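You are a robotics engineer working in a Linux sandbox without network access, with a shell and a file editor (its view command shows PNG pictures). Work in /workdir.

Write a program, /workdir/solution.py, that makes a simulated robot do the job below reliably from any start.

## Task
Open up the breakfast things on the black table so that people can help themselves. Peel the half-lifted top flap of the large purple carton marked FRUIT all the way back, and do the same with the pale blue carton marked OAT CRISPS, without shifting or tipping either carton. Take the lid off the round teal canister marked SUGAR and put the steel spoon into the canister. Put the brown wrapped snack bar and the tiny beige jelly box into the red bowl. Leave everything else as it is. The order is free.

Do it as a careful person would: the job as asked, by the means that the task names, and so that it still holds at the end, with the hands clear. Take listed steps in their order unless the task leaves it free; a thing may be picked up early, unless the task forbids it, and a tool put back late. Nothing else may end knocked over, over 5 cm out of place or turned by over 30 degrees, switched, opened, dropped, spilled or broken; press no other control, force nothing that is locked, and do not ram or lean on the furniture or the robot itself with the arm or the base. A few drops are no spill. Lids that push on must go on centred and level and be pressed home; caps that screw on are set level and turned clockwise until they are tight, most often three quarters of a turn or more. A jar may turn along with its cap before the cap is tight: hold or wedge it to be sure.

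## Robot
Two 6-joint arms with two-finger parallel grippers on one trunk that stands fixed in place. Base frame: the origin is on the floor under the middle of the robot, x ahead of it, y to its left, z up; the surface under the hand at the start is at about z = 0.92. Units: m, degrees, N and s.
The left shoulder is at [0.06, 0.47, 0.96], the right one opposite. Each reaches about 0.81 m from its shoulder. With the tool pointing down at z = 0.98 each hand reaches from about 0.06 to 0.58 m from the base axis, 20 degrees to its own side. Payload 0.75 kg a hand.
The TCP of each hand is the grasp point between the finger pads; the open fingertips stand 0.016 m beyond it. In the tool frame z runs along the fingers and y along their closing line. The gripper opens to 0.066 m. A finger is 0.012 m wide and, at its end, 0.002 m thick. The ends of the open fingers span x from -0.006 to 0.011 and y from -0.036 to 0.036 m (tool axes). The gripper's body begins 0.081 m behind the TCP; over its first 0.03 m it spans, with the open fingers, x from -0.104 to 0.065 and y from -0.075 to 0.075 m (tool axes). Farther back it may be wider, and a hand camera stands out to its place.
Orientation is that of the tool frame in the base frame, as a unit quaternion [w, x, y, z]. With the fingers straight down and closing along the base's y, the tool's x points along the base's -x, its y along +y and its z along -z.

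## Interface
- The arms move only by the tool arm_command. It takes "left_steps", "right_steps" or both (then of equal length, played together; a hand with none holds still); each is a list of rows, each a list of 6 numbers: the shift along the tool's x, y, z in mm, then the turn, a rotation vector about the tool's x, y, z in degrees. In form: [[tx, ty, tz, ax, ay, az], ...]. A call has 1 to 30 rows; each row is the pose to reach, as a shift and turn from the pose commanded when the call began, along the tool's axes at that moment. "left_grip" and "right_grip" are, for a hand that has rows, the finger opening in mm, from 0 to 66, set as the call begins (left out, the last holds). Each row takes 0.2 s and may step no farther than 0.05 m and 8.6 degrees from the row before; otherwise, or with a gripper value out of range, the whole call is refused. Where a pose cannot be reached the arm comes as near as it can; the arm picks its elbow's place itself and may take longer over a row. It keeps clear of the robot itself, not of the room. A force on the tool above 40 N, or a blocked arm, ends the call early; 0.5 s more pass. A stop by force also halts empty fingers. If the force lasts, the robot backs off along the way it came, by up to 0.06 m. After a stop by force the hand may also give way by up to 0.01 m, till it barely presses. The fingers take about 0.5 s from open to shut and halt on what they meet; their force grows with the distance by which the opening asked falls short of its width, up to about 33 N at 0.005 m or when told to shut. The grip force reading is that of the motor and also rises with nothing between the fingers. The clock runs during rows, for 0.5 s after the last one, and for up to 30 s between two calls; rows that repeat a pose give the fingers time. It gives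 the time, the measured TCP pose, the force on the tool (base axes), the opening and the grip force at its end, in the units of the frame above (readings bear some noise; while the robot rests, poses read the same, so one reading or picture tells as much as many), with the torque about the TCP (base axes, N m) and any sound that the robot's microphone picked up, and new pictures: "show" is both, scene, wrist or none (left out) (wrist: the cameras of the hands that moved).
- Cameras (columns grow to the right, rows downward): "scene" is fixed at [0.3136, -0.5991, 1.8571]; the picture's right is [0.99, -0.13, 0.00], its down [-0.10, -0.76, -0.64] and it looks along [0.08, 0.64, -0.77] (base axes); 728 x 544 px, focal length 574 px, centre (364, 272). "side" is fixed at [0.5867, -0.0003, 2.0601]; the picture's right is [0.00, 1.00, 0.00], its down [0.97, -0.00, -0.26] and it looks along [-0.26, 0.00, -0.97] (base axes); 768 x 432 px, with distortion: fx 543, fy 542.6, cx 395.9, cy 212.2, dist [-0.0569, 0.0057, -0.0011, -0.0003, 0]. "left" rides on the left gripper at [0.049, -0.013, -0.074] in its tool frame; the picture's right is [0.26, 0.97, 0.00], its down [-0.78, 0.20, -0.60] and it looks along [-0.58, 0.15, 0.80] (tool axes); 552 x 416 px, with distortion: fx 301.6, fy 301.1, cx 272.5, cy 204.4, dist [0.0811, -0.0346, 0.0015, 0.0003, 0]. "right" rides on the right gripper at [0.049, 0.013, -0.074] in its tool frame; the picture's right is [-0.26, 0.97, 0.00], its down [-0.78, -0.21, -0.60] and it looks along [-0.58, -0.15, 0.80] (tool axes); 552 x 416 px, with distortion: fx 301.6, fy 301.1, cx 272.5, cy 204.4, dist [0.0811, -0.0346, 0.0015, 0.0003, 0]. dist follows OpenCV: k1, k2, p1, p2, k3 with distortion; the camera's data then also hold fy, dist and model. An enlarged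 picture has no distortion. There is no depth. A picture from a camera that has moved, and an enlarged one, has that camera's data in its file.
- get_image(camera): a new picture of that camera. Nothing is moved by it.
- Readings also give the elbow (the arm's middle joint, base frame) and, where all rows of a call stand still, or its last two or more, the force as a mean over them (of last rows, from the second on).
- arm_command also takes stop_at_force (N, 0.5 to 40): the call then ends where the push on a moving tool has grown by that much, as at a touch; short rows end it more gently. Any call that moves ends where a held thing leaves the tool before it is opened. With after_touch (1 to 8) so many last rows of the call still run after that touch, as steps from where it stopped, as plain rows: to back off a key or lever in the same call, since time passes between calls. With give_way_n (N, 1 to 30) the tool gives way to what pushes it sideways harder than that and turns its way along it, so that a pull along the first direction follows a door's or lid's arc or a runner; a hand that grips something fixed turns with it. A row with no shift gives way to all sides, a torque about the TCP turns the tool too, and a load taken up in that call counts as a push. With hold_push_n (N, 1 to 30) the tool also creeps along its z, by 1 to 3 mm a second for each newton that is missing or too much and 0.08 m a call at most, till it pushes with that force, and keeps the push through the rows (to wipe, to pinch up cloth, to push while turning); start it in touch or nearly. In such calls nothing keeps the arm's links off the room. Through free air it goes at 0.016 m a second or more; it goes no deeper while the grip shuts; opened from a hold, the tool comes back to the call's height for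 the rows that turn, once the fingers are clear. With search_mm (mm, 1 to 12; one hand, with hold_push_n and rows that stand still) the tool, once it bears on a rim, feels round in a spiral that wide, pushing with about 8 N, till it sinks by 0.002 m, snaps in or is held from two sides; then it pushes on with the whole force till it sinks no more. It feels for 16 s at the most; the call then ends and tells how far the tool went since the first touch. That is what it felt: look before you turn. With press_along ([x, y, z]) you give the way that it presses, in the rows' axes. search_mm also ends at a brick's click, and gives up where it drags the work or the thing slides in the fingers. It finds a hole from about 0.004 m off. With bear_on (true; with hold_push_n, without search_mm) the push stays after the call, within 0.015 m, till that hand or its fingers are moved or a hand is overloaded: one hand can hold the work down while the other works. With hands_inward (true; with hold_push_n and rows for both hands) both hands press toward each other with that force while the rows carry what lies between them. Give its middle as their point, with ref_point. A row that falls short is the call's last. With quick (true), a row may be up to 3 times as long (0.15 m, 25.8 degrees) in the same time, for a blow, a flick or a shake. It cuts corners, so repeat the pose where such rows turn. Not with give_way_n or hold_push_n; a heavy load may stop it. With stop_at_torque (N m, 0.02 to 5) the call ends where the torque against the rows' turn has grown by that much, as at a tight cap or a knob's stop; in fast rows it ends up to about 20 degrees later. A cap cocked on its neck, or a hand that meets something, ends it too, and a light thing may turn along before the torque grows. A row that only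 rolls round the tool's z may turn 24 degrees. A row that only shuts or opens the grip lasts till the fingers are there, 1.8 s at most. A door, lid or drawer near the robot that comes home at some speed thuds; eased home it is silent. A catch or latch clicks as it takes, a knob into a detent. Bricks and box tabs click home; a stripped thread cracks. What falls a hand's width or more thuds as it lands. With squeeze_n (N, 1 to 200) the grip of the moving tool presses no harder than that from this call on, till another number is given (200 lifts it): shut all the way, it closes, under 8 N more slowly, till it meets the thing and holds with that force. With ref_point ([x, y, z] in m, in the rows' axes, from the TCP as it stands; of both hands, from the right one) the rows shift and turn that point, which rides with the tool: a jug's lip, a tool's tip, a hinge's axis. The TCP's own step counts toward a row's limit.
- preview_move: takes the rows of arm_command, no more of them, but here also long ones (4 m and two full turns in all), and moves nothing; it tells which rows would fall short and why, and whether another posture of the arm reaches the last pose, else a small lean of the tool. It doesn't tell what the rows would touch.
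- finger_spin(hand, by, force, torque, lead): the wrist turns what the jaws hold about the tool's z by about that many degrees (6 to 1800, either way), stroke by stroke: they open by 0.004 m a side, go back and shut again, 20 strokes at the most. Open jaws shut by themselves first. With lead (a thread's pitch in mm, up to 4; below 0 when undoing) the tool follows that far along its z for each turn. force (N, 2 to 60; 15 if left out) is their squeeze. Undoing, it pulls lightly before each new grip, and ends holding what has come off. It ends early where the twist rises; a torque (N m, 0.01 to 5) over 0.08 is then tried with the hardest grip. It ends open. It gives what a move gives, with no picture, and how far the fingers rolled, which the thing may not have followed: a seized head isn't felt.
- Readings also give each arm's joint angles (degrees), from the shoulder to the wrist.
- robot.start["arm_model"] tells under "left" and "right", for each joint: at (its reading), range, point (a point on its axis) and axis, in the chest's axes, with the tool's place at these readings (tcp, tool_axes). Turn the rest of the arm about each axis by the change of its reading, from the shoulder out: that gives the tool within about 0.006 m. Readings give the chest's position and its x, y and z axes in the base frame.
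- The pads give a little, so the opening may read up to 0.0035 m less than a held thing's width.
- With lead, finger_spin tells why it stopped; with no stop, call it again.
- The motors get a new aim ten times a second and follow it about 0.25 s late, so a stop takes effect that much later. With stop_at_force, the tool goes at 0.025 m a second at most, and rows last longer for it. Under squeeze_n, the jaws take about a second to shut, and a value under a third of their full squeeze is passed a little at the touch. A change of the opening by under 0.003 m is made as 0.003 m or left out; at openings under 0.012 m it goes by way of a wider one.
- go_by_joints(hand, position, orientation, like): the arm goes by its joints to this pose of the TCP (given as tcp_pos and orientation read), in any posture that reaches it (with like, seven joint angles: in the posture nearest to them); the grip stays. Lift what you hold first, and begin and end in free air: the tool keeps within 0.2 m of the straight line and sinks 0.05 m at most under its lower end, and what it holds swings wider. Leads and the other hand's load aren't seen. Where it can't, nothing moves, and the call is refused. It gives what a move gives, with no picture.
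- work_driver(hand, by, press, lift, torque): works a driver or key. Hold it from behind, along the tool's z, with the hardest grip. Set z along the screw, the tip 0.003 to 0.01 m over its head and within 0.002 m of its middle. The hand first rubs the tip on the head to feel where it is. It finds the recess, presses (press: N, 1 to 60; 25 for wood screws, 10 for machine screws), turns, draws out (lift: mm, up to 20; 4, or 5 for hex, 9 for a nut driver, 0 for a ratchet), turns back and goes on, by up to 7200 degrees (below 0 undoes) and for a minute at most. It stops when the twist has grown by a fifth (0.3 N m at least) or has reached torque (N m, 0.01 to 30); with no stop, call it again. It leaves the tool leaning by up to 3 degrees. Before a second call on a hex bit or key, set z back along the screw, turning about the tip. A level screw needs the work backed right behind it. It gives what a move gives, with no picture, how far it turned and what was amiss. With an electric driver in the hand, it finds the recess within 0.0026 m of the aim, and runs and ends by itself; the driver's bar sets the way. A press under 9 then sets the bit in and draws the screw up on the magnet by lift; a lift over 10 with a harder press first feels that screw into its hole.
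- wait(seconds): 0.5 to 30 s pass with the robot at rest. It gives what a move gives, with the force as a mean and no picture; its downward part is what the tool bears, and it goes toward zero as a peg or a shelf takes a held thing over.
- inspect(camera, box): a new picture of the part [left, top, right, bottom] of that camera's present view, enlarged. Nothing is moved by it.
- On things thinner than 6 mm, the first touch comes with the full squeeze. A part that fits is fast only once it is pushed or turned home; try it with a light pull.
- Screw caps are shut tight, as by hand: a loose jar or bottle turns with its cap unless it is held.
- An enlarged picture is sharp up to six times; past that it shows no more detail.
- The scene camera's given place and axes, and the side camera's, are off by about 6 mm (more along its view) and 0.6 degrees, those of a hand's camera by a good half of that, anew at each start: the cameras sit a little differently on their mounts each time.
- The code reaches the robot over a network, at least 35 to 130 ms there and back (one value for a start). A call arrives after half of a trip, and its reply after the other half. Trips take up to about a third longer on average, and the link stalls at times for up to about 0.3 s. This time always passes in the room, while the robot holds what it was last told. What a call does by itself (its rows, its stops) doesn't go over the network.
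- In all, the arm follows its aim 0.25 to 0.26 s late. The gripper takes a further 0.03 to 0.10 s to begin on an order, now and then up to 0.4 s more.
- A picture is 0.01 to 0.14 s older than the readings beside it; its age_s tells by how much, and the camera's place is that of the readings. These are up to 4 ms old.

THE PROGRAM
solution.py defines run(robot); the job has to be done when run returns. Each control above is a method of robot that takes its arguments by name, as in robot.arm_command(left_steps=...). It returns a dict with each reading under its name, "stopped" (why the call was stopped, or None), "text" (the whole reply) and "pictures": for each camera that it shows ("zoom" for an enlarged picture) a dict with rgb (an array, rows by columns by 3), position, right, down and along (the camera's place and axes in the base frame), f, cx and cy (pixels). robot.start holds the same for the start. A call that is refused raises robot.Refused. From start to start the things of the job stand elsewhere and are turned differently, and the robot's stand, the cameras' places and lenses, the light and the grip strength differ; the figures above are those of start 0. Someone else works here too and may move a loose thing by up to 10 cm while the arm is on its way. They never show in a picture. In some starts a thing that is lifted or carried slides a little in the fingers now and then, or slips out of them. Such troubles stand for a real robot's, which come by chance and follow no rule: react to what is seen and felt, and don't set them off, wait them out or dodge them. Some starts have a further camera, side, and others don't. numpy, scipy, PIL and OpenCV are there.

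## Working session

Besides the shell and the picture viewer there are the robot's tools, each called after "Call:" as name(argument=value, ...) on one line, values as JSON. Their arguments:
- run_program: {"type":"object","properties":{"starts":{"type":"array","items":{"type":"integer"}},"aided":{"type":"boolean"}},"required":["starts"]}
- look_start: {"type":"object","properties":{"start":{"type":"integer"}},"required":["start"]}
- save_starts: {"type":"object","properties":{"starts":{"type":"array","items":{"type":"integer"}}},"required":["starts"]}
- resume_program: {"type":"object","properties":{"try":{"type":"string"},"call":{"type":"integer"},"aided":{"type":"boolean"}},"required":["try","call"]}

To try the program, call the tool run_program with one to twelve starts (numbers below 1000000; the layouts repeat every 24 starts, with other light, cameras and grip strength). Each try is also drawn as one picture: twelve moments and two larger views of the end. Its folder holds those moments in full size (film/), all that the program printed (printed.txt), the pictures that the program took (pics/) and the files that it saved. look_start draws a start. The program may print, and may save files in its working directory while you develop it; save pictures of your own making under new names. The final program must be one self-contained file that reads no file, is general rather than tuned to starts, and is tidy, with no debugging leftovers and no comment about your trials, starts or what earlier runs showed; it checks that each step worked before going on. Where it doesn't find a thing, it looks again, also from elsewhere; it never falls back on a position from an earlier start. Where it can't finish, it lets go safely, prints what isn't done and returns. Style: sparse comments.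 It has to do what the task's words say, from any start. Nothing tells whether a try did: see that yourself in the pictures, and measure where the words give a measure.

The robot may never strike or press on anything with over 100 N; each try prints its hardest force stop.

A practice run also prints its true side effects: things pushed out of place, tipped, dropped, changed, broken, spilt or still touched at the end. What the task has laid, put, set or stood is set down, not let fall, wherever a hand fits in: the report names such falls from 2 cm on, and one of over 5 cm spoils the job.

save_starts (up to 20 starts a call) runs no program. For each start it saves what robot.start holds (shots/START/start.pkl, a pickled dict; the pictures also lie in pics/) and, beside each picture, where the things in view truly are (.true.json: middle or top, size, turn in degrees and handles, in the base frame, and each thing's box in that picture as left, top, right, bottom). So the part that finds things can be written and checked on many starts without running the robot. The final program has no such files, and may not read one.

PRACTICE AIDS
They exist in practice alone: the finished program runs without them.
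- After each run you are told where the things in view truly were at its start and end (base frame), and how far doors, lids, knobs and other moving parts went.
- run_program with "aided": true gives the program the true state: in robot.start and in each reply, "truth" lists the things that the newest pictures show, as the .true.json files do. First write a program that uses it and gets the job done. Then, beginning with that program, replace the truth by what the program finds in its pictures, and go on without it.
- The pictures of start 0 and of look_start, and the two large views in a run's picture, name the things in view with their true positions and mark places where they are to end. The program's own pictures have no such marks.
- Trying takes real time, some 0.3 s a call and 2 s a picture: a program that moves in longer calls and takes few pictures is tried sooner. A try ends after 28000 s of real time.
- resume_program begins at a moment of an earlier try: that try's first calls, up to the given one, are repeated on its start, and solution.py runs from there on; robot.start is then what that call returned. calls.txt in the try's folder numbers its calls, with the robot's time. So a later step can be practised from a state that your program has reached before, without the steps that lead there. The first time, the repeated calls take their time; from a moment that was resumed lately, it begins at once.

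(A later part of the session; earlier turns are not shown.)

Call:
run_program(starts=[157,158,159,160,161,162,163,164,165,166,167,168])

```text
start 157: the program ran to its end; ended at 567 s after 433 calls; force stops 0; side effects: none; picture: runs/044_start157/film.png
truly, at the start (base frame, m): pastry box flap middle [0.552, 0.127, 1.13], turned to 39.6 degrees (shut 0.0, open 170.0); oat cereal box flap middle [0.552, -0.123, 1.135], turned to 39.8 degrees (shut 0.0, open 170.0); canister middle [0.334, 0.085, 0.987], turned 7.0 degrees; spoon middle [0.388, 0.254, 0.929], turned 86.0 degrees; snack bar middle [0.339, -0.218, 0.931], turned 15.0 degrees; bowl middle [0.39, -0.093, 0.946], turned -90.0 degrees; jelly box middle [0.45, -0.263, 0.945], turned -94.0 degrees; sponge middle [0.57, -0.495, 0.936]; raisin box middle [0.347, -0.788, 0.987], turned 0.0 degrees; camera power brick middle [0.595, 0.385, 0.935], turned -90.0 degrees; lid middle [0.334, 0.085, 1.063], turned 7.0 degrees; shortbread box middle [0.583, -0.675, 0.957], turned -87.0 degrees; can of soup middle [0.478, -0.79, 0.975], turned -70.0 degrees; pastry pack middle [0.539, 0.181, 0.994], turned -90.0 degrees; right table drawer middle [0.425, -0.58, 0.781], slid to 0.0 (shut 0.0, open 0.33); camera mains cord middle [0.416, 0.474, 0.761]
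truly, at the end (base frame, m): pastry box flap middle [0.606, 0.127, 1.118], turned to 169.2 degrees (shut 0.0, open 170.0); oat cereal box flap middle [0.605, -0.125, 1.124], turned to 170.0 degrees (shut 0.0, open 170.0); canister middle [0.336, 0.086, 0.987], turned 7.0 degrees; spoon middle [0.347, 0.067, 1.009], turned 120.0 degrees; snack bar middle [0.388, -0.089, 0.962], turned 47.0 degrees; bowl middle [0.389, -0.092, 0.946], turned -91.0 degrees; jelly box middle [0.41, -0.112, 0.963], turned -133.0 degrees; lid middle [0.487, 0.293, 0.942], turned 67.0 degrees; sponge middle [0.57, -0.495, 0.936]; raisin box middle [0.347, -0.788, 0.987], turned 0.0 degrees; camera power brick middle [0.595, 0.385, 0.935], turned -90.0 degrees; shortbread box middle [0.583, -0.675, 0.957], turned -87.0 degrees; pastry pack middle [0.539, 0.181, 0.994], turned -90.0 degrees; can of soup middle [0.478, -0.79, 0.975], turned -70.0 degrees; camera mains cord middle [0.416, 0.474, 0.761]; right table drawer middle [0.425, -0.58, 0.781], slid to 0.0 (shut 0.0, open 0.33)
truly, parts that move: pastry box flap turns from 0 (shut) to 170 (open) degrees: 39.6 at the start, 39.6 to 169.2 on the way, 169.2 at the end; oat cereal box flap turns from 0 (shut) to 170 (open) degrees: 39.8 at the start, 39.8 to 170 on the way, 170 at the end; right table drawer slides from 0 (shut) to 330 (open) mm: 0 at the start, 0 to 0 on the way, 0 at the end; left table drawer slides from 0 (shut) to 330 (open) mm: 0 at the start, 0 to 0 on the way, 0 at the end
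Setback: the spoon has moved
Setback: the spoon has moved
All done.

start 158: the program ran to its end; ended at 416 s after 353 calls; force stops 0; side effects: none; picture: runs/044_start158/film.png
truly, at the start (base frame, m): pastry box flap middle [0.602, 0.103, 1.13], turned to 39.6 degrees (shut 0.0, open 170.0); oat cereal box flap middle [0.602, -0.147, 1.135], turned to 39.8 degrees (shut 0.0, open 170.0); canister middle [0.425, 0.034, 0.987], turned -165.0 degrees; spoon middle [0.458, 0.192, 0.929], turned -40.0 degrees; snack bar middle [0.437, -0.284, 0.931], turned 100.0 degrees; bowl middle [0.44, -0.117, 0.946], turned -90.0 degrees; jelly box middle [0.505, -0.362, 0.945], turned 65.0 degrees; sponge middle [0.62, -0.545, 0.936]; raisin box middle [0.397, -0.838, 0.987], turned 0.0 degrees; camera power brick middle [0.645, 0.335, 0.935], turned -90.0 degrees; camera mains cord middle [0.466, 0.424, 0.761]; right table drawer middle [0.475, -0.63, 0.781], slid to 0.0 (shut 0.0, open 0.33)
truly, at the end (base frame, m): pastry box flap middle [0.657, 0.103, 1.117], turned to 170.0 degrees (shut 0.0, open 170.0); oat cereal box flap middle [0.652, -0.147, 1.124], turned to 170.0 degrees (shut 0.0, open 170.0); canister middle [0.426, 0.035, 0.987], turned -165.0 degrees; spoon middle [0.436, 0.016, 1.009], turned 121.0 degrees; snack bar middle [0.442, -0.121, 0.962], turned 48.0 degrees; bowl middle [0.44, -0.117, 0.946], turned -90.0 degrees; jelly box middle [0.418, -0.097, 0.965], turned 42.0 degrees; lid middle [0.438, 0.334, 0.942], turned -145.0 degrees; sponge middle [0.62, -0.545, 0.936]; raisin box middle [0.397, -0.838, 0.987], turned 0.0 degrees; camera power brick middle [0.645, 0.335, 0.935], turned -90.0 degrees; camera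 mains cord middle [0.466, 0.424, 0.761]
truly, parts that move: pastry box flap turns from 0 (shut) to 170 (open) degrees: 39.6 at the start, 39.6 to 170 on the way, 170 at the end; oat cereal box flap turns from 0 (shut) to 170 (open) degrees: 39.8 at the start, 39.8 to 170 on the way, 170 at the end; right table drawer slides from 0 (shut) to 330 (open) mm: 0 at the start, 0 to 0 on the way, 0 at the end; left table drawer slides from 0 (shut) to 330 (open) mm: 0 at the start, 0 to 0 on the way, 0 at the end
All done.

start 159: the program ran to its end; ended at 510 s after 397 calls; force stops 0; side effects: none; picture: runs/044_start159/film.png
truly, at the start (base frame, m): pastry box flap middle [0.552, 0.142, 1.13], turned to 39.6 degrees (shut 0.0, open 170.0); oat cereal box flap middle [0.552, -0.108, 1.135], turned to 39.8 degrees (shut 0.0, open 170.0); canister middle [0.331, 0.101, 0.987], turned 86.0 degrees; spoon middle [0.405, 0.287, 0.929], turned -170.0 degrees; snack bar middle [0.354, -0.209, 0.931], turned -158.0 degrees; bowl middle [0.394, -0.048, 0.946], turned -88.0 degrees; jelly box middle [0.354, -0.291, 0.945], turned 61.0 degrees; raisin box middle [0.347, -0.688, 0.987], turned 0.0 degrees; can of soup middle [0.478, -0.69, 0.975], turned -70.0 degrees; sponge middle [0.57, -0.395, 0.936]; shortbread box middle [0.583, -0.575, 0.957], turned -87.0 degrees; camera power brick middle [0.595, 0.485, 0.935], turned -90.0 degrees; lid middle [0.331, 0.101, 1.063], turned 86.0 degrees; rice cake box middle [0.365, -0.816, 1.005], turned -96.0 degrees; right table drawer middle [0.425, -0.48, 0.781], slid to 0.0 (shut 0.0, open 0.33); pastry pack middle [0.539, 0.196, 0.994], turned -90.0 degrees
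truly, at the end (base frame, m): pastry box flap middle [0.606, 0.142, 1.117], turned to 170.0 degrees (shut 0.0, open 170.0); oat cereal box flap middle [0.602, -0.108, 1.124], turned to 170.0 degrees (shut 0.0, open 170.0); canister middle [0.331, 0.102, 0.987], turned 85.0 degrees; spoon middle [0.345, 0.081, 1.011], turned 118.0 degrees; snack bar middle [0.394, -0.046, 0.963], turned 47.0 degrees; bowl middle [0.394, -0.048, 0.946], turned -88.0 degrees; jelly box middle [0.418, -0.067, 0.965], turned 47.0 degrees; lid middle [0.358, 0.391, 0.942], turned 126.0 degrees; raisin box middle [0.347, -0.688, 0.987], turned 0.0 degrees; can of soup middle [0.478, -0.69, 0.975], turned -70.0 degrees; sponge middle [0.57, -0.395, 0.936]; shortbread box middle [0.583, -0.575, 0.957], turned -87.0 degrees; camera power brick middle [0.595, 0.485, 0.935], turned -90.0 degrees; rice cake box middle [0.365, -0.816, 1.005], turned -96.0 degrees; pastry pack middle [0.538, 0.196, 0.994], turned -90.0 degrees; right table drawer middle [0.425, -0.48, 0.781], slid to 0.0 (shut 0.0, open 0.33)
truly, parts that move: pastry box flap turns from 0 (shut) to 170 (open) degrees: 39.6 at the start, 39.6 to 170 on the way, 170 at the end; oat cereal box flap turns from 0 (shut) to 170 (open) degrees: 39.8 at the start, 39.8 to 170 on the way, 170 at the end; right table drawer slides from 0 (shut) to 330 (open) mm: 0 at the start, 0 to 0 on the way, 0 at the end; left table drawer slides from 0 (shut) to 330 (open) mm: 0 at the start, 0 to 0 on the way, 0 at the end
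Setback: the right arm stopped in row 5 (right hand): the held thing left the tool; the commanded pose is now the measured one
All done.

start 160: the program ran to its end; ended at 449 s after 364 calls; force stops 0; side effects: none; picture: runs/044_start160/film.png
truly, at the start (base frame, m): pastry box flap middle [0.552, 0.115, 1.13], turned to 39.6 degrees (shut 0.0, open 170.0); oat cereal box flap middle [0.552, -0.135, 1.135], turned to 39.8 degrees (shut 0.0, open 170.0); canister middle [0.448, 0.057, 0.987], turned -175.0 degrees; spoon middle [0.335, 0.251, 0.929], turned 140.0 degrees; snack bar middle [0.453, -0.32, 0.931], turned -2.0 degrees; bowl middle [0.372, -0.104, 0.946], turned -6.0 degrees; jelly box middle [0.485, -0.383, 0.945], turned 67.0 degrees; sponge middle [0.57, -0.495, 0.936]; raisin box middle [0.347, -0.788, 0.987], turned 0.0 degrees; camera power brick middle [0.595, 0.385, 0.935], turned -90.0 degrees; shortbread box middle [0.583, -0.675, 0.957], turned -87.0 degrees; can of soup middle [0.478, -0.79, 0.975], turned -70.0 degrees; right table drawer middle [0.425, -0.58, 0.781], slid to 0.0 (shut 0.0, open 0.33); camera mains cord middle [0.416, 0.474, 0.761]; pastry pack middle [0.539, 0.169, 0.994], turned -90.0 degrees; folded cleaning cloth middle [0.45, -0.48, 0.766], turned -90.0 degrees
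truly, at the end (base frame, m): pastry box flap middle [0.607, 0.115, 1.117], turned to 170.0 degrees (shut 0.0, open 170.0); oat cereal box flap middle [0.602, -0.135, 1.124], turned to 170.0 degrees (shut 0.0, open 170.0); canister middle [0.447, 0.056, 0.987], turned -176.0 degrees; spoon middle [0.463, 0.04, 1.009], turned 135.0 degrees; snack bar middle [0.372, -0.102, 0.964], turned 46.0 degrees; bowl middle [0.372, -0.103, 0.946], turned -6.0 degrees; jelly box middle [0.397, -0.121, 0.964], turned 46.0 degrees; lid middle [0.457, 0.291, 0.942], turned -155.0 degrees; sponge middle [0.57, -0.495, 0.936]; raisin box middle [0.347, -0.788, 0.987], turned 0.0 degrees; camera power brick middle [0.595, 0.385, 0.935], turned -90.0 degrees; shortbread box middle [0.583, -0.675, 0.957], turned -87.0 degrees; can of soup middle [0.478, -0.79, 0.975], turned -70.0 degrees; camera mains cord middle [0.416, 0.474, 0.761]; right table drawer middle [0.425, -0.58, 0.781], slid to 0.0 (shut 0.0, open 0.33); pastry pack middle [0.539, 0.169, 0.994], turned -90.0 degrees
truly, parts that move: pastry box flap turns from 0 (shut) to 170 (open) degrees: 39.6 at the start, 39.6 to 170 on the way, 170 at the end; oat cereal box flap turns from 0 (shut) to 170 (open) degrees: 39.8 at the start, 39.8 to 170 on the way, 170 at the end; right table drawer slides from 0 (shut) to 330 (open) mm: 0 at the start, 0 to 0 on the way, 0 at the end; left table drawer slides from 0 (shut) to 330 (open) mm: 0 at the start, 0 to 0 on the way, 0 at the end
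All done.

start 161: the program ran to its end; ended at 445 s after 358 calls; force stops 0; side effects: none; picture: runs/044_start161/film.png
truly, at the start (base frame, m): pastry box flap middle [0.572, 0.13, 1.13], turned to 39.6 degrees (shut 0.0, open 170.0); oat cereal box flap middle [0.572, -0.12, 1.135], turned to 39.8 degrees (shut 0.0, open 170.0); canister middle [0.45, 0.082, 0.987], turned 177.0 degrees; spoon middle [0.399, 0.253, 0.929], turned 39.0 degrees; snack bar middle [0.372, -0.253, 0.931], turned 160.0 degrees; bowl middle [0.41, -0.09, 0.946], turned -90.0 degrees; jelly box middle [0.592, -0.272, 0.945], turned -64.0 degrees; raisin box middle [0.397, -0.738, 0.987], turned 0.0 degrees; sponge middle [0.62, -0.445, 0.936]; can of soup middle [0.528, -0.74, 0.975], turned -70.0 degrees; camera power brick middle [0.645, 0.435, 0.935], turned -90.0 degrees; pastry pack middle [0.559, 0.184, 0.994], turned -90.0 degrees; shortbread box middle [0.633, -0.625, 0.957], turned -87.0 degrees; right table drawer middle [0.475, -0.53, 0.781], slid to 0.0 (shut 0.0, open 0.33); lid middle [0.45, 0.082, 1.063], turned 177.0 degrees; camera mains cord middle [0.466, 0.524, 0.761]
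truly, at the end (base frame, m): pastry box flap middle [0.627, 0.13, 1.117], turned to 170.0 degrees (shut 0.0, open 170.0); oat cereal box flap middle [0.623, -0.12, 1.124], turned to 170.0 degrees (shut 0.0, open 170.0); canister middle [0.449, 0.082, 0.987], turned 177.0 degrees; spoon middle [0.465, 0.068, 1.009], turned 135.0 degrees; snack bar middle [0.407, -0.09, 0.961], turned -133.0 degrees; bowl middle [0.41, -0.091, 0.946], turned -91.0 degrees; jelly box middle [0.433, -0.109, 0.963], turned -134.0 degrees; lid middle [0.407, 0.397, 0.942], turned -164.0 degrees; raisin box middle [0.397, -0.738, 0.987], turned 0.0 degrees; sponge middle [0.62, -0.445, 0.936]; can of soup middle [0.528, -0.74, 0.975], turned -70.0 degrees; camera power brick middle [0.645, 0.435, 0.935], turned -90.0 degrees; pastry pack middle [0.559, 0.184, 0.994], turned -90.0 degrees; shortbread box middle [0.633, -0.625, 0.957], turned -87.0 degrees; right table drawer middle [0.475, -0.53, 0.781], slid to 0.0 (shut 0.0, open 0.33); pastry pack middle [0.581, 0.184, 0.994], turned -90.0 degrees
truly, parts that move: pastry box flap turns from 0 (shut) to 170 (open) degrees: 39.6 at the start, 39.6 to 170 on the way, 170 at the end; oat cereal box flap turns from 0 (shut) to 170 (open) degrees: 39.8 at the start, 39.8 to 170 on the way, 170 at the end; right table drawer slides from 0 (shut) to 330 (open) mm: 0 at the start, 0 to 0 on the way, 0 at the end; left table drawer slides from 0 (shut) to 330 (open) mm: 0 at the start, 0 to 0 on the way, 0 at the end
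All done.

start 162: the program ran to its end; ended at 488 s after 399 calls; force stops 0; side effects: none; picture: runs/044_start162/film.png
truly, at the start (base frame, m): pastry box flap middle [0.552, 0.157, 1.13], turned to 39.6 degrees (shut 0.0, open 170.0); oat cereal box flap middle [0.552, -0.093, 1.135], turned to 39.8 degrees (shut 0.0, open 170.0); canister middle [0.423, 0.093, 0.987], turned -168.0 degrees; spoon middle [0.347, 0.266, 0.929], turned -1.0 degrees; snack bar middle [0.359, -0.23, 0.931], turned 161.0 degrees; bowl middle [0.329, -0.099, 0.946], turned 94.0 degrees; jelly box middle [0.551, -0.311, 0.945], turned 104.0 degrees; sponge middle [0.57, -0.495, 0.936]; raisin box middle [0.347, -0.788, 0.987], turned 0.0 degrees; camera power brick middle [0.595, 0.385, 0.935], turned -90.0 degrees; pastry pack middle [0.539, 0.211, 0.994], turned -90.0 degrees; shortbread box middle [0.583, -0.675, 0.957], turned -87.0 degrees; pastry pack middle [0.561, 0.211, 0.994], turned -90.0 degrees; can of soup middle [0.478, -0.79, 0.975], turned -70.0 degrees; lid middle [0.423, 0.093, 1.063], turned -168.0 degrees; right table drawer middle [0.425, -0.58, 0.781], slid to 0.0 (shut 0.0, open 0.33)
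truly, at the end (base frame, m): pastry box flap middle [0.606, 0.157, 1.117], turned to 170.0 degrees (shut 0.0, open 170.0); oat cereal box flap middle [0.602, -0.093, 1.124], turned to 170.0 degrees (shut 0.0, open 170.0); canister middle [0.422, 0.093, 0.987], turned -168.0 degrees; spoon middle [0.439, 0.078, 1.009], turned 136.0 degrees; snack bar middle [0.334, -0.099, 0.962], turned -123.0 degrees; bowl middle [0.33, -0.099, 0.946], turned 94.0 degrees; jelly box middle [0.306, -0.084, 0.963], turned -124.0 degrees; lid middle [0.358, 0.379, 0.942], turned -148.0 degrees; sponge middle [0.57, -0.495, 0.936]; raisin box middle [0.347, -0.788, 0.987], turned 0.0 degrees; camera power brick middle [0.595, 0.385, 0.935], turned -90.0 degrees; pastry pack middle [0.539, 0.211, 0.994], turned -90.0 degrees; pastry pack middle [0.561, 0.211, 0.994], turned -90.0 degrees; shortbread box middle [0.583, -0.675, 0.957], turned -87.0 degrees; can of soup middle [0.478, -0.79, 0.975], turned -70.0 degrees; camera mains cord middle [0.416, 0.474, 0.761]
truly, parts that move: pastry box flap turns from 0 (shut) to 170 (open) degrees: 39.6 at the start, 39.6 to 170 on the way, 170 at the end; oat cereal box flap turns from 0 (shut) to 170 (open) degrees: 39.8 at the start, 39.8 to 170 on the way, 170 at the end; right table drawer slides from 0 (shut) to 330 (open) mm: 0 at the start, 0 to 0 on the way, 0 at the end; left table drawer slides from 0 (shut) to 330 (open) mm: 0 at the start, 0 to 0 on the way, 0 at the end
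Setback: the bar is not in view
Setback: something is in the way to the jelly
All done.

start 163: the program ran to its end; ended at 448 s after 373 calls; force stops 0; side effects: none; picture: runs/044_start163/film.png
truly, at the start (base frame, m): pastry box flap middle [0.552, 0.14, 1.13], turned to 39.6 degrees (shut 0.0, open 170.0); oat cereal box flap middle [0.552, -0.11, 1.135], turned to 39.8 degrees (shut 0.0, open 170.0); canister middle [0.367, 0.075, 0.987], turned 75.0 degrees; spoon middle [0.446, 0.327, 0.929], turned 162.0 degrees; snack bar middle [0.425, -0.322, 0.931], turned -159.0 degrees; bowl middle [0.39, -0.08, 0.946], turned -90.0 degrees; jelly box middle [0.46, -0.2, 0.945], turned -119.0 degrees; raisin box middle [0.347, -0.588, 0.987], turned 0.0 degrees; can of soup middle [0.478, -0.59, 0.975], turned -70.0 degrees; rice cake box middle [0.365, -0.716, 1.005], turned -96.0 degrees; shortbread box middle [0.583, -0.475, 0.957], turned -87.0 degrees; camera power brick middle [0.595, 0.585, 0.935], turned -90.0 degrees; can of vegetables middle [0.52, -0.725, 0.961], turned -90.0 degrees; sponge middle [0.57, -0.295, 0.936]; pastry pack middle [0.539, 0.194, 0.994], turned -90.0 degrees; right table drawer middle [0.425, -0.38, 0.781], slid to 0.0 (shut 0.0, open 0.33)
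truly, at the end (base frame, m): pastry box flap middle [0.607, 0.14, 1.117], turned to 170.0 degrees (shut 0.0, open 170.0); oat cereal box flap middle [0.603, -0.11, 1.124], turned to 170.0 degrees (shut 0.0, open 170.0); canister middle [0.367, 0.075, 0.987], turned 75.0 degrees; spoon middle [0.373, 0.055, 1.008], turned 103.0 degrees; snack bar middle [0.386, -0.074, 0.962], turned -134.0 degrees; bowl middle [0.389, -0.079, 0.946], turned -91.0 degrees; jelly box middle [0.407, -0.097, 0.956], turned -131.0 degrees; raisin box middle [0.347, -0.588, 0.987], turned 0.0 degrees; can of soup middle [0.478, -0.59, 0.975], turned -70.0 degrees; rice cake box middle [0.365, -0.716, 1.005], turned -96.0 degrees; lid middle [0.357, 0.252, 0.942], turned 95.0 degrees; shortbread box middle [0.583, -0.475, 0.957], turned -87.0 degrees; camera power brick middle [0.595, 0.585, 0.935], turned -90.0 degrees; can of vegetables middle [0.52, -0.725, 0.961], turned -90.0 degrees; sponge middle [0.57, -0.295, 0.936]; pastry pack middle [0.539, 0.194, 0.994], turned -90.0 degrees
truly, parts that move: pastry box flap turns from 0 (shut) to 170 (open) degrees: 39.6 at the start, 39.6 to 170 on the way, 170 at the end; oat cereal box flap turns from 0 (shut) to 170 (open) degrees: 39.8 at the start, 39.8 to 170 on the way, 170 at the end; right table drawer slides from 0 (shut) to 330 (open) mm: 0 at the start, 0 to 0 on the way, 0 at the end; left table drawer slides from 0 (shut) to 330 (open) mm: 0 at the start, 0 to 0 on the way, 0 at the end
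Setback: the bar is not in view
All done.

start 164: the program ran to its end; ended at 459 s after 367 calls; force stops 0; side effects: none; picture: runs/044_start164/film.png
truly, at the start (base frame, m): pastry box flap middle [0.552, 0.119, 1.13], turned to 39.6 degrees (shut 0.0, open 170.0); oat cereal box flap middle [0.552, -0.131, 1.135], turned to 39.8 degrees (shut 0.0, open 170.0); canister middle [0.372, 0.051, 0.987], turned -102.0 degrees; spoon middle [0.314, 0.237, 0.929], turned 63.0 degrees; snack bar middle [0.411, -0.335, 0.931], turned -76.0 degrees; bowl middle [0.408, -0.126, 0.946], turned 80.0 degrees; jelly box middle [0.623, -0.27, 0.945], turned -72.0 degrees; raisin box middle [0.347, -0.688, 0.987], turned 0.0 degrees; can of soup middle [0.478, -0.69, 0.975], turned -70.0 degrees; sponge middle [0.57, -0.395, 0.936]; shortbread box middle [0.583, -0.575, 0.957], turned -87.0 degrees; camera power brick middle [0.595, 0.485, 0.935], turned -90.0 degrees; rice cake box middle [0.365, -0.816, 1.005], turned -96.0 degrees; right table drawer middle [0.425, -0.48, 0.781], slid to 0.0 (shut 0.0, open 0.33); pastry pack middle [0.539, 0.173, 0.994], turned -90.0 degrees; camera mains cord middle [0.416, 0.574, 0.761]
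truly, at the end (base frame, m): pastry box flap middle [0.606, 0.119, 1.117], turned to 170.0 degrees (shut 0.0, open 170.0); oat cereal box flap middle [0.603, -0.131, 1.124], turned to 170.0 degrees (shut 0.0, open 170.0); canister middle [0.371, 0.05, 0.987], turned -101.0 degrees; spoon middle [0.383, 0.032, 1.009], turned 120.0 degrees; snack bar middle [0.407, -0.125, 0.961], turned -135.0 degrees; bowl middle [0.408, -0.126, 0.946], turned 82.0 degrees; jelly box middle [0.431, -0.146, 0.964], turned -135.0 degrees; raisin box middle [0.347, -0.688, 0.987], turned 0.0 degrees; lid middle [0.458, 0.339, 0.942], turned -62.0 degrees; can of soup middle [0.478, -0.69, 0.975], turned -70.0 degrees; sponge middle [0.57, -0.395, 0.936]; shortbread box middle [0.583, -0.575, 0.957], turned -87.0 degrees; camera power brick middle [0.595, 0.485, 0.935], turned -90.0 degrees; rice cake box middle [0.365, -0.816, 1.005], turned -96.0 degrees; right table drawer middle [0.425, -0.48, 0.781], slid to 0.0 (shut 0.0, open 0.33); pastry pack middle [0.539, 0.173, 0.994], turned -90.0 degrees
truly, parts that move: pastry box flap turns from 0 (shut) to 170 (open) degrees: 39.6 at the start, 39.6 to 170 on the way, 170 at the end; oat cereal box flap turns from 0 (shut) to 170 (open) degrees: 39.8 at the start, 39.8 to 170 on the way, 170 at the end; right table drawer slides from 0 (shut) to 330 (open) mm: 0 at the start, 0 to 0 on the way, 0 at the end; left table drawer slides from 0 (shut) to 330 (open) mm: 0 at the start, 0 to 0 on the way, 0 at the end
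All done.

start 165: the program ran to its end; ended at 566 s after 433 calls; force stops 0; side effects: none; picture: runs/044_start165/film.png
truly, at the start (base frame, m): pastry box flap middle [0.602, 0.149, 1.13], turned to 39.6 degrees (shut 0.0, open 170.0); oat cereal box flap middle [0.602, -0.101, 1.135], turned to 39.8 degrees (shut 0.0, open 170.0); canister middle [0.385, 0.081, 0.987], turned 176.0 degrees; spoon middle [0.4, 0.25, 0.929], turned 153.0 degrees; snack bar middle [0.397, -0.324, 0.931], turned 137.0 degrees; bowl middle [0.446, -0.09, 0.946], turned -167.0 degrees; jelly box middle [0.671, -0.203, 0.945], turned 8.0 degrees; sponge middle [0.62, -0.545, 0.936]; lid middle [0.385, 0.081, 1.063], turned 176.0 degrees; raisin box middle [0.397, -0.838, 0.987], turned 0.0 degrees; camera power brick middle [0.645, 0.335, 0.935], turned -90.0 degrees; camera mains cord middle [0.466, 0.424, 0.761]; right table drawer middle [0.475, -0.63, 0.781], slid to 0.0 (shut 0.0, open 0.33)
truly, at the end (base frame, m): pastry box flap middle [0.656, 0.149, 1.117], turned to 170.0 degrees (shut 0.0, open 170.0); oat cereal box flap middle [0.653, -0.101, 1.124], turned to 169.3 degrees (shut 0.0, open 170.0); canister middle [0.385, 0.081, 0.987], turned 176.0 degrees; spoon middle [0.398, 0.06, 1.011], turned 120.0 degrees; snack bar middle [0.447, -0.091, 0.963], turned -134.0 degrees; bowl middle [0.446, -0.09, 0.946], turned -167.0 degrees; jelly box middle [0.422, -0.072, 0.965], turned 46.0 degrees; lid middle [0.438, 0.343, 0.942], turned -164.0 degrees; sponge middle [0.62, -0.545, 0.936]; raisin box middle [0.397, -0.838, 0.987], turned 0.0 degrees; pastry pack middle [0.589, 0.203, 0.994], turned -90.0 degrees; camera power brick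 middle [0.645, 0.335, 0.935], turned -90.0 degrees; camera mains cord middle [0.466, 0.424, 0.761]; pastry pack middle [0.611, 0.203, 0.994], turned -90.0 degrees
truly, parts that move: pastry box flap turns from 0 (shut) to 170 (open) degrees: 39.6 at the start, 39.6 to 170 on the way, 170 at the end; oat cereal box flap turns from 0 (shut) to 170 (open) degrees: 39.8 at the start, 39.8 to 169.3 on the way, 169.3 at the end; right table drawer slides from 0 (shut) to 330 (open) mm: 0 at the start, 0 to 0 on the way, 0 at the end; left table drawer slides from 0 (shut) to 330 (open) mm: 0 at the start, 0 to 0 on the way, 0 at the end
Setback: the right arm stopped in row 5 (right hand): the held thing left the tool; the commanded pose is now the measured one
All done.

start 166: the program ran to its end; ended at 457 s after 369 calls; force stops 0; side effects: none; picture: runs/044_start166/film.png
truly, at the start (base frame, m): pastry box flap middle [0.552, 0.184, 1.13], turned to 39.6 degrees (shut 0.0, open 170.0); oat cereal box flap middle [0.552, -0.066, 1.135], turned to 39.8 degrees (shut 0.0, open 170.0); canister middle [0.442, 0.108, 0.987], turned -6.0 degrees; spoon middle [0.41, 0.274, 0.929], turned 46.0 degrees; snack bar middle [0.402, -0.305, 0.931], turned 38.0 degrees; bowl middle [0.426, -0.059, 0.946], turned -80.0 degrees; jelly box middle [0.5, -0.227, 0.945], turned -80.0 degrees; sponge middle [0.57, -0.495, 0.936]; raisin box middle [0.347, -0.788, 0.987], turned 0.0 degrees; pastry pack middle [0.539, 0.238, 0.994], turned -90.0 degrees; camera power brick middle [0.595, 0.385, 0.935], turned -90.0 degrees; pastry pack middle [0.561, 0.238, 0.994], turned -90.0 degrees; lid middle [0.442, 0.108, 1.063], turned -6.0 degrees;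 shortbread box middle [0.583, -0.675, 0.957], turned -87.0 degrees; can of soup middle [0.478, -0.79, 0.975], turned -70.0 degrees; pastry box middle [0.55, 0.184, 1.015], turned -90.0 degrees
truly, at the end (base frame, m): pastry box flap middle [0.606, 0.184, 1.119], turned to 167.6 degrees (shut 0.0, open 170.0); oat cereal box flap middle [0.602, -0.066, 1.124], turned to 170.0 degrees (shut 0.0, open 170.0); canister middle [0.443, 0.109, 0.987], turned -6.0 degrees; spoon middle [0.464, 0.107, 1.009], turned 179.0 degrees; snack bar middle [0.421, -0.055, 0.963], turned 40.0 degrees; bowl middle [0.426, -0.057, 0.946], turned -80.0 degrees; jelly box middle [0.447, -0.078, 0.957], turned -140.0 degrees; lid middle [0.358, 0.371, 0.942], turned 14.0 degrees; sponge middle [0.57, -0.495, 0.936]; raisin box middle [0.347, -0.788, 0.987], turned 0.0 degrees; pastry pack middle [0.539, 0.238, 0.994], turned -90.0 degrees; camera power brick middle [0.595, 0.385, 0.935], turned -90.0 degrees; pastry pack middle [0.561, 0.238, 0.994], turned -90.0 degrees; shortbread box middle [0.583, -0.675, 0.957], turned -87.0 degrees; can of soup middle [0.478, -0.79, 0.975], turned -70.0 degrees; right table drawer middle [0.425, -0.58, 0.781], slid to 0.0 (shut 0.0, open 0.33)
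truly, parts that move: pastry box flap turns from 0 (shut) to 170 (open) degrees: 39.6 at the start, 39.6 to 167.6 on the way, 167.6 at the end; oat cereal box flap turns from 0 (shut) to 170 (open) degrees: 39.8 at the start, 39.8 to 170 on the way, 170 at the end; right table drawer slides from 0 (shut) to 330 (open) mm: 0 at the start, 0 to 0 on the way, 0 at the end; left table drawer slides from 0 (shut) to 330 (open) mm: 0 at the start, 0 to 0 on the way, 0 at the end
Setback: the bar has moved
All done.

start 167: the program ran to its end; ended at 649 s after 492 calls; force stops 0; side effects: none; picture: runs/044_start167/film.png
truly, at the start (base frame, m): pastry box flap middle [0.552, 0.096, 1.13], turned to 39.6 degrees (shut 0.0, open 170.0); oat cereal box flap middle [0.552, -0.154, 1.135], turned to 39.8 degrees (shut 0.0, open 170.0); canister middle [0.389, 0.038, 0.987], turned -171.0 degrees; spoon middle [0.369, 0.174, 0.929], turned 23.0 degrees; snack bar middle [0.312, -0.378, 0.931], turned 89.0 degrees; bowl middle [0.353, -0.133, 0.946], turned 80.0 degrees; jelly box middle [0.589, -0.309, 0.945], turned 173.0 degrees; sponge middle [0.57, -0.595, 0.936]; camera power brick middle [0.595, 0.285, 0.935], turned -90.0 degrees; camera mains cord middle [0.416, 0.374, 0.761]; oat cereal box middle [0.55, -0.154, 1.019], turned -90.0 degrees; pastry pack middle [0.539, 0.15, 0.994], turned -90.0 degrees; right table drawer middle [0.425, -0.68, 0.781], slid to 0.0 (shut 0.0, open 0.33)
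truly, at the end (base frame, m): pastry box flap middle [0.606, 0.096, 1.118], turned to 168.3 degrees (shut 0.0, open 170.0); oat cereal box flap middle [0.603, -0.153, 1.124], turned to 170.0 degrees (shut 0.0, open 170.0); canister middle [0.389, 0.039, 0.987], turned -170.0 degrees; spoon middle [0.405, 0.022, 1.009], turned 136.0 degrees; snack bar middle [0.344, -0.161, 0.959], turned 49.0 degrees; bowl middle [0.353, -0.133, 0.946], turned 80.0 degrees; jelly box middle [0.335, -0.125, 0.956], turned 44.0 degrees; lid middle [0.38, 0.291, 0.942], turned -131.0 degrees; sponge middle [0.57, -0.595, 0.936]; camera power brick middle [0.595, 0.285, 0.935], turned -90.0 degrees; camera mains cord middle [0.416, 0.374, 0.761]; oat cereal box middle [0.551, -0.154, 1.019], turned -89.0 degrees; pastry pack middle [0.539, 0.15, 0.994], turned -90.0 degrees
truly, parts that move: pastry box flap turns from 0 (shut) to 170 (open) degrees: 39.6 at the start, 39.6 to 168.3 on the way, 168.3 at the end; oat cereal box flap turns from 0 (shut) to 170 (open) degrees: 39.8 at the start, 39.8 to 170 on the way, 170 at the end; right table drawer slides from 0 (shut) to 330 (open) mm: 0 at the start, 0 to 0 on the way, 0 at the end; left table drawer slides from 0 (shut) to 330 (open) mm: 0 at the start, 0 to 0 on the way, 0 at the end
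Setback: the bar has moved
Setback: the jelly was not found
Setback: the spoon has moved
Setback: the jelly was not found
Setback: the jelly was not found
Not done: jelly box into the bowl.

start 168: the program ran to its end; ended at 462 s after 367 calls; force stops 0; side effects: none; picture: runs/044_start168/film.png
truly, at the start (base frame, m): pastry box flap middle [0.552, 0.208, 1.13], turned to 39.6 degrees (shut 0.0, open 170.0); oat cereal box flap middle [0.552, -0.042, 1.135], turned to 39.8 degrees (shut 0.0, open 170.0); canister middle [0.386, 0.162, 0.987], turned 76.0 degrees; spoon middle [0.343, 0.324, 0.929], turned 164.0 degrees; snack bar middle [0.341, -0.225, 0.931], turned 60.0 degrees; bowl middle [0.364, -0.055, 0.946], turned 172.0 degrees; jelly box middle [0.565, -0.3, 0.945], turned -176.0 degrees; lid middle [0.386, 0.162, 1.063], turned 76.0 degrees; sponge middle [0.57, -0.495, 0.936]; pastry pack middle [0.539, 0.262, 0.994], turned -90.0 degrees; raisin box middle [0.347, -0.788, 0.987], turned 0.0 degrees; camera power brick middle [0.595, 0.385, 0.935], turned -90.0 degrees; pastry box middle [0.55, 0.208, 1.015], turned -90.0 degrees; shortbread box middle [0.583, -0.675, 0.957], turned -87.0 degrees; can of soup middle [0.478, -0.79, 0.975], turned -70.0 degrees; right table drawer middle [0.425, -0.58, 0.781], slid to 0.0 (shut 0.0, open 0.33)
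truly, at the end (base frame, m): pastry box flap middle [0.607, 0.208, 1.117], turned to 170.0 degrees (shut 0.0, open 170.0); oat cereal box flap middle [0.605, -0.041, 1.125], turned to 169.0 degrees (shut 0.0, open 170.0); canister middle [0.386, 0.162, 0.987], turned 76.0 degrees; spoon middle [0.408, 0.154, 1.01], turned 145.0 degrees; snack bar middle [0.372, -0.058, 0.963], turned 61.0 degrees; bowl middle [0.365, -0.056, 0.946], turned 172.0 degrees; jelly box middle [0.344, -0.043, 0.956], turned -123.0 degrees; lid middle [0.423, 0.392, 0.942], turned 92.0 degrees; sponge middle [0.57, -0.495, 0.936]; pastry pack middle [0.539, 0.262, 0.994], turned -90.0 degrees; raisin box middle [0.347, -0.788, 0.987], turned 0.0 degrees; pastry pack middle [0.561, 0.262, 0.994], turned -90.0 degrees; camera power brick middle [0.601, 0.385, 0.935], turned -92.0 degrees; pastry box middle [0.55, 0.208, 1.015], turned -90.0 degrees; shortbread box middle [0.583, -0.675, 0.957], turned -87.0 degrees; can of soup middle [0.478, -0.79, 0.975], turned -70.0 degrees
truly, parts that move: pastry box flap turns from 0 (shut) to 170 (open) degrees: 39.6 at the start, 39.6 to 170 on the way, 170 at the end; oat cereal box flap turns from 0 (shut) to 170 (open) degrees: 39.8 at the start, 39.8 to 169 on the way, 169 at the end; right table drawer slides from 0 (shut) to 330 (open) mm: 0 at the start, 0 to 0 on the way, 0 at the end; left table drawer slides from 0 (shut) to 330 (open) mm: 0 at the start, 0 to 0 on the way, 0 at the end
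Setback: the jelly has moved
All done.
```

```bash
cd /workdir; cmp solution.py dev/final_v6.py && echo same; cat /tmp/reg.txt | tail -30; ls runs | tail -14; wc -l solution.py
```

```text
same
033_start10:128 canister old True 5 new True 12
042_start1008:117 canister old True 2 new True 3
042_start1029:086 spoon old True 103 new True 3
59 runs 2120 locates
043_start154
043_start155
044_start157
044_start158
044_start159
044_start160
044_start161
044_start162
044_start163
044_start164
044_start165
044_start166
044_start167
044_start168
1749 solution.py
```

```bash
cd /workdir; cat runs/044_start167/printed.txt | tail -40; ls runs/044_start167 runs/044_start167/film; ls runs/044_start167/pics | tail -40
```

```text
Setback: the bar has moved
Setback: the jelly was not found
Setback: the spoon has moved
Setback: the jelly was not found
Setback: the jelly was not found
Not done: jelly box into the bowl.
runs/044_start167:
calls.txt
film
film.png
pics
printed.txt
solution.py

runs/044_start167/film:
00_0s.png
01_61s.png
02_93s.png
03_159s.png
04_262s.png
05_352s.png
06_377s.png
07_441s.png
08_514s.png
09_567s.png
10_594s.png
11_649s.png
485_side.json
485_side.png
487_right.json
487_right.png
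488_scene.json
488_scene.png
489_side.json
489_side.png
491_scene.json
491_scene.png
492_side.json
492_side.png
494_left.json
494_left.png
496_left.json
496_left.png
498_left.json
498_left.png
501_right.json
501_right.png
503_right.json
503_right.png
505_right.json
505_right.png
507_scene.json
507_scene.png
508_side.json
508_side.png
510_left.json
510_left.png
512_left.json
512_left.png
514_left.json
514_left.png
517_right.json
517_right.png
519_right.json
519_right.png
521_right.json
521_right.png
```

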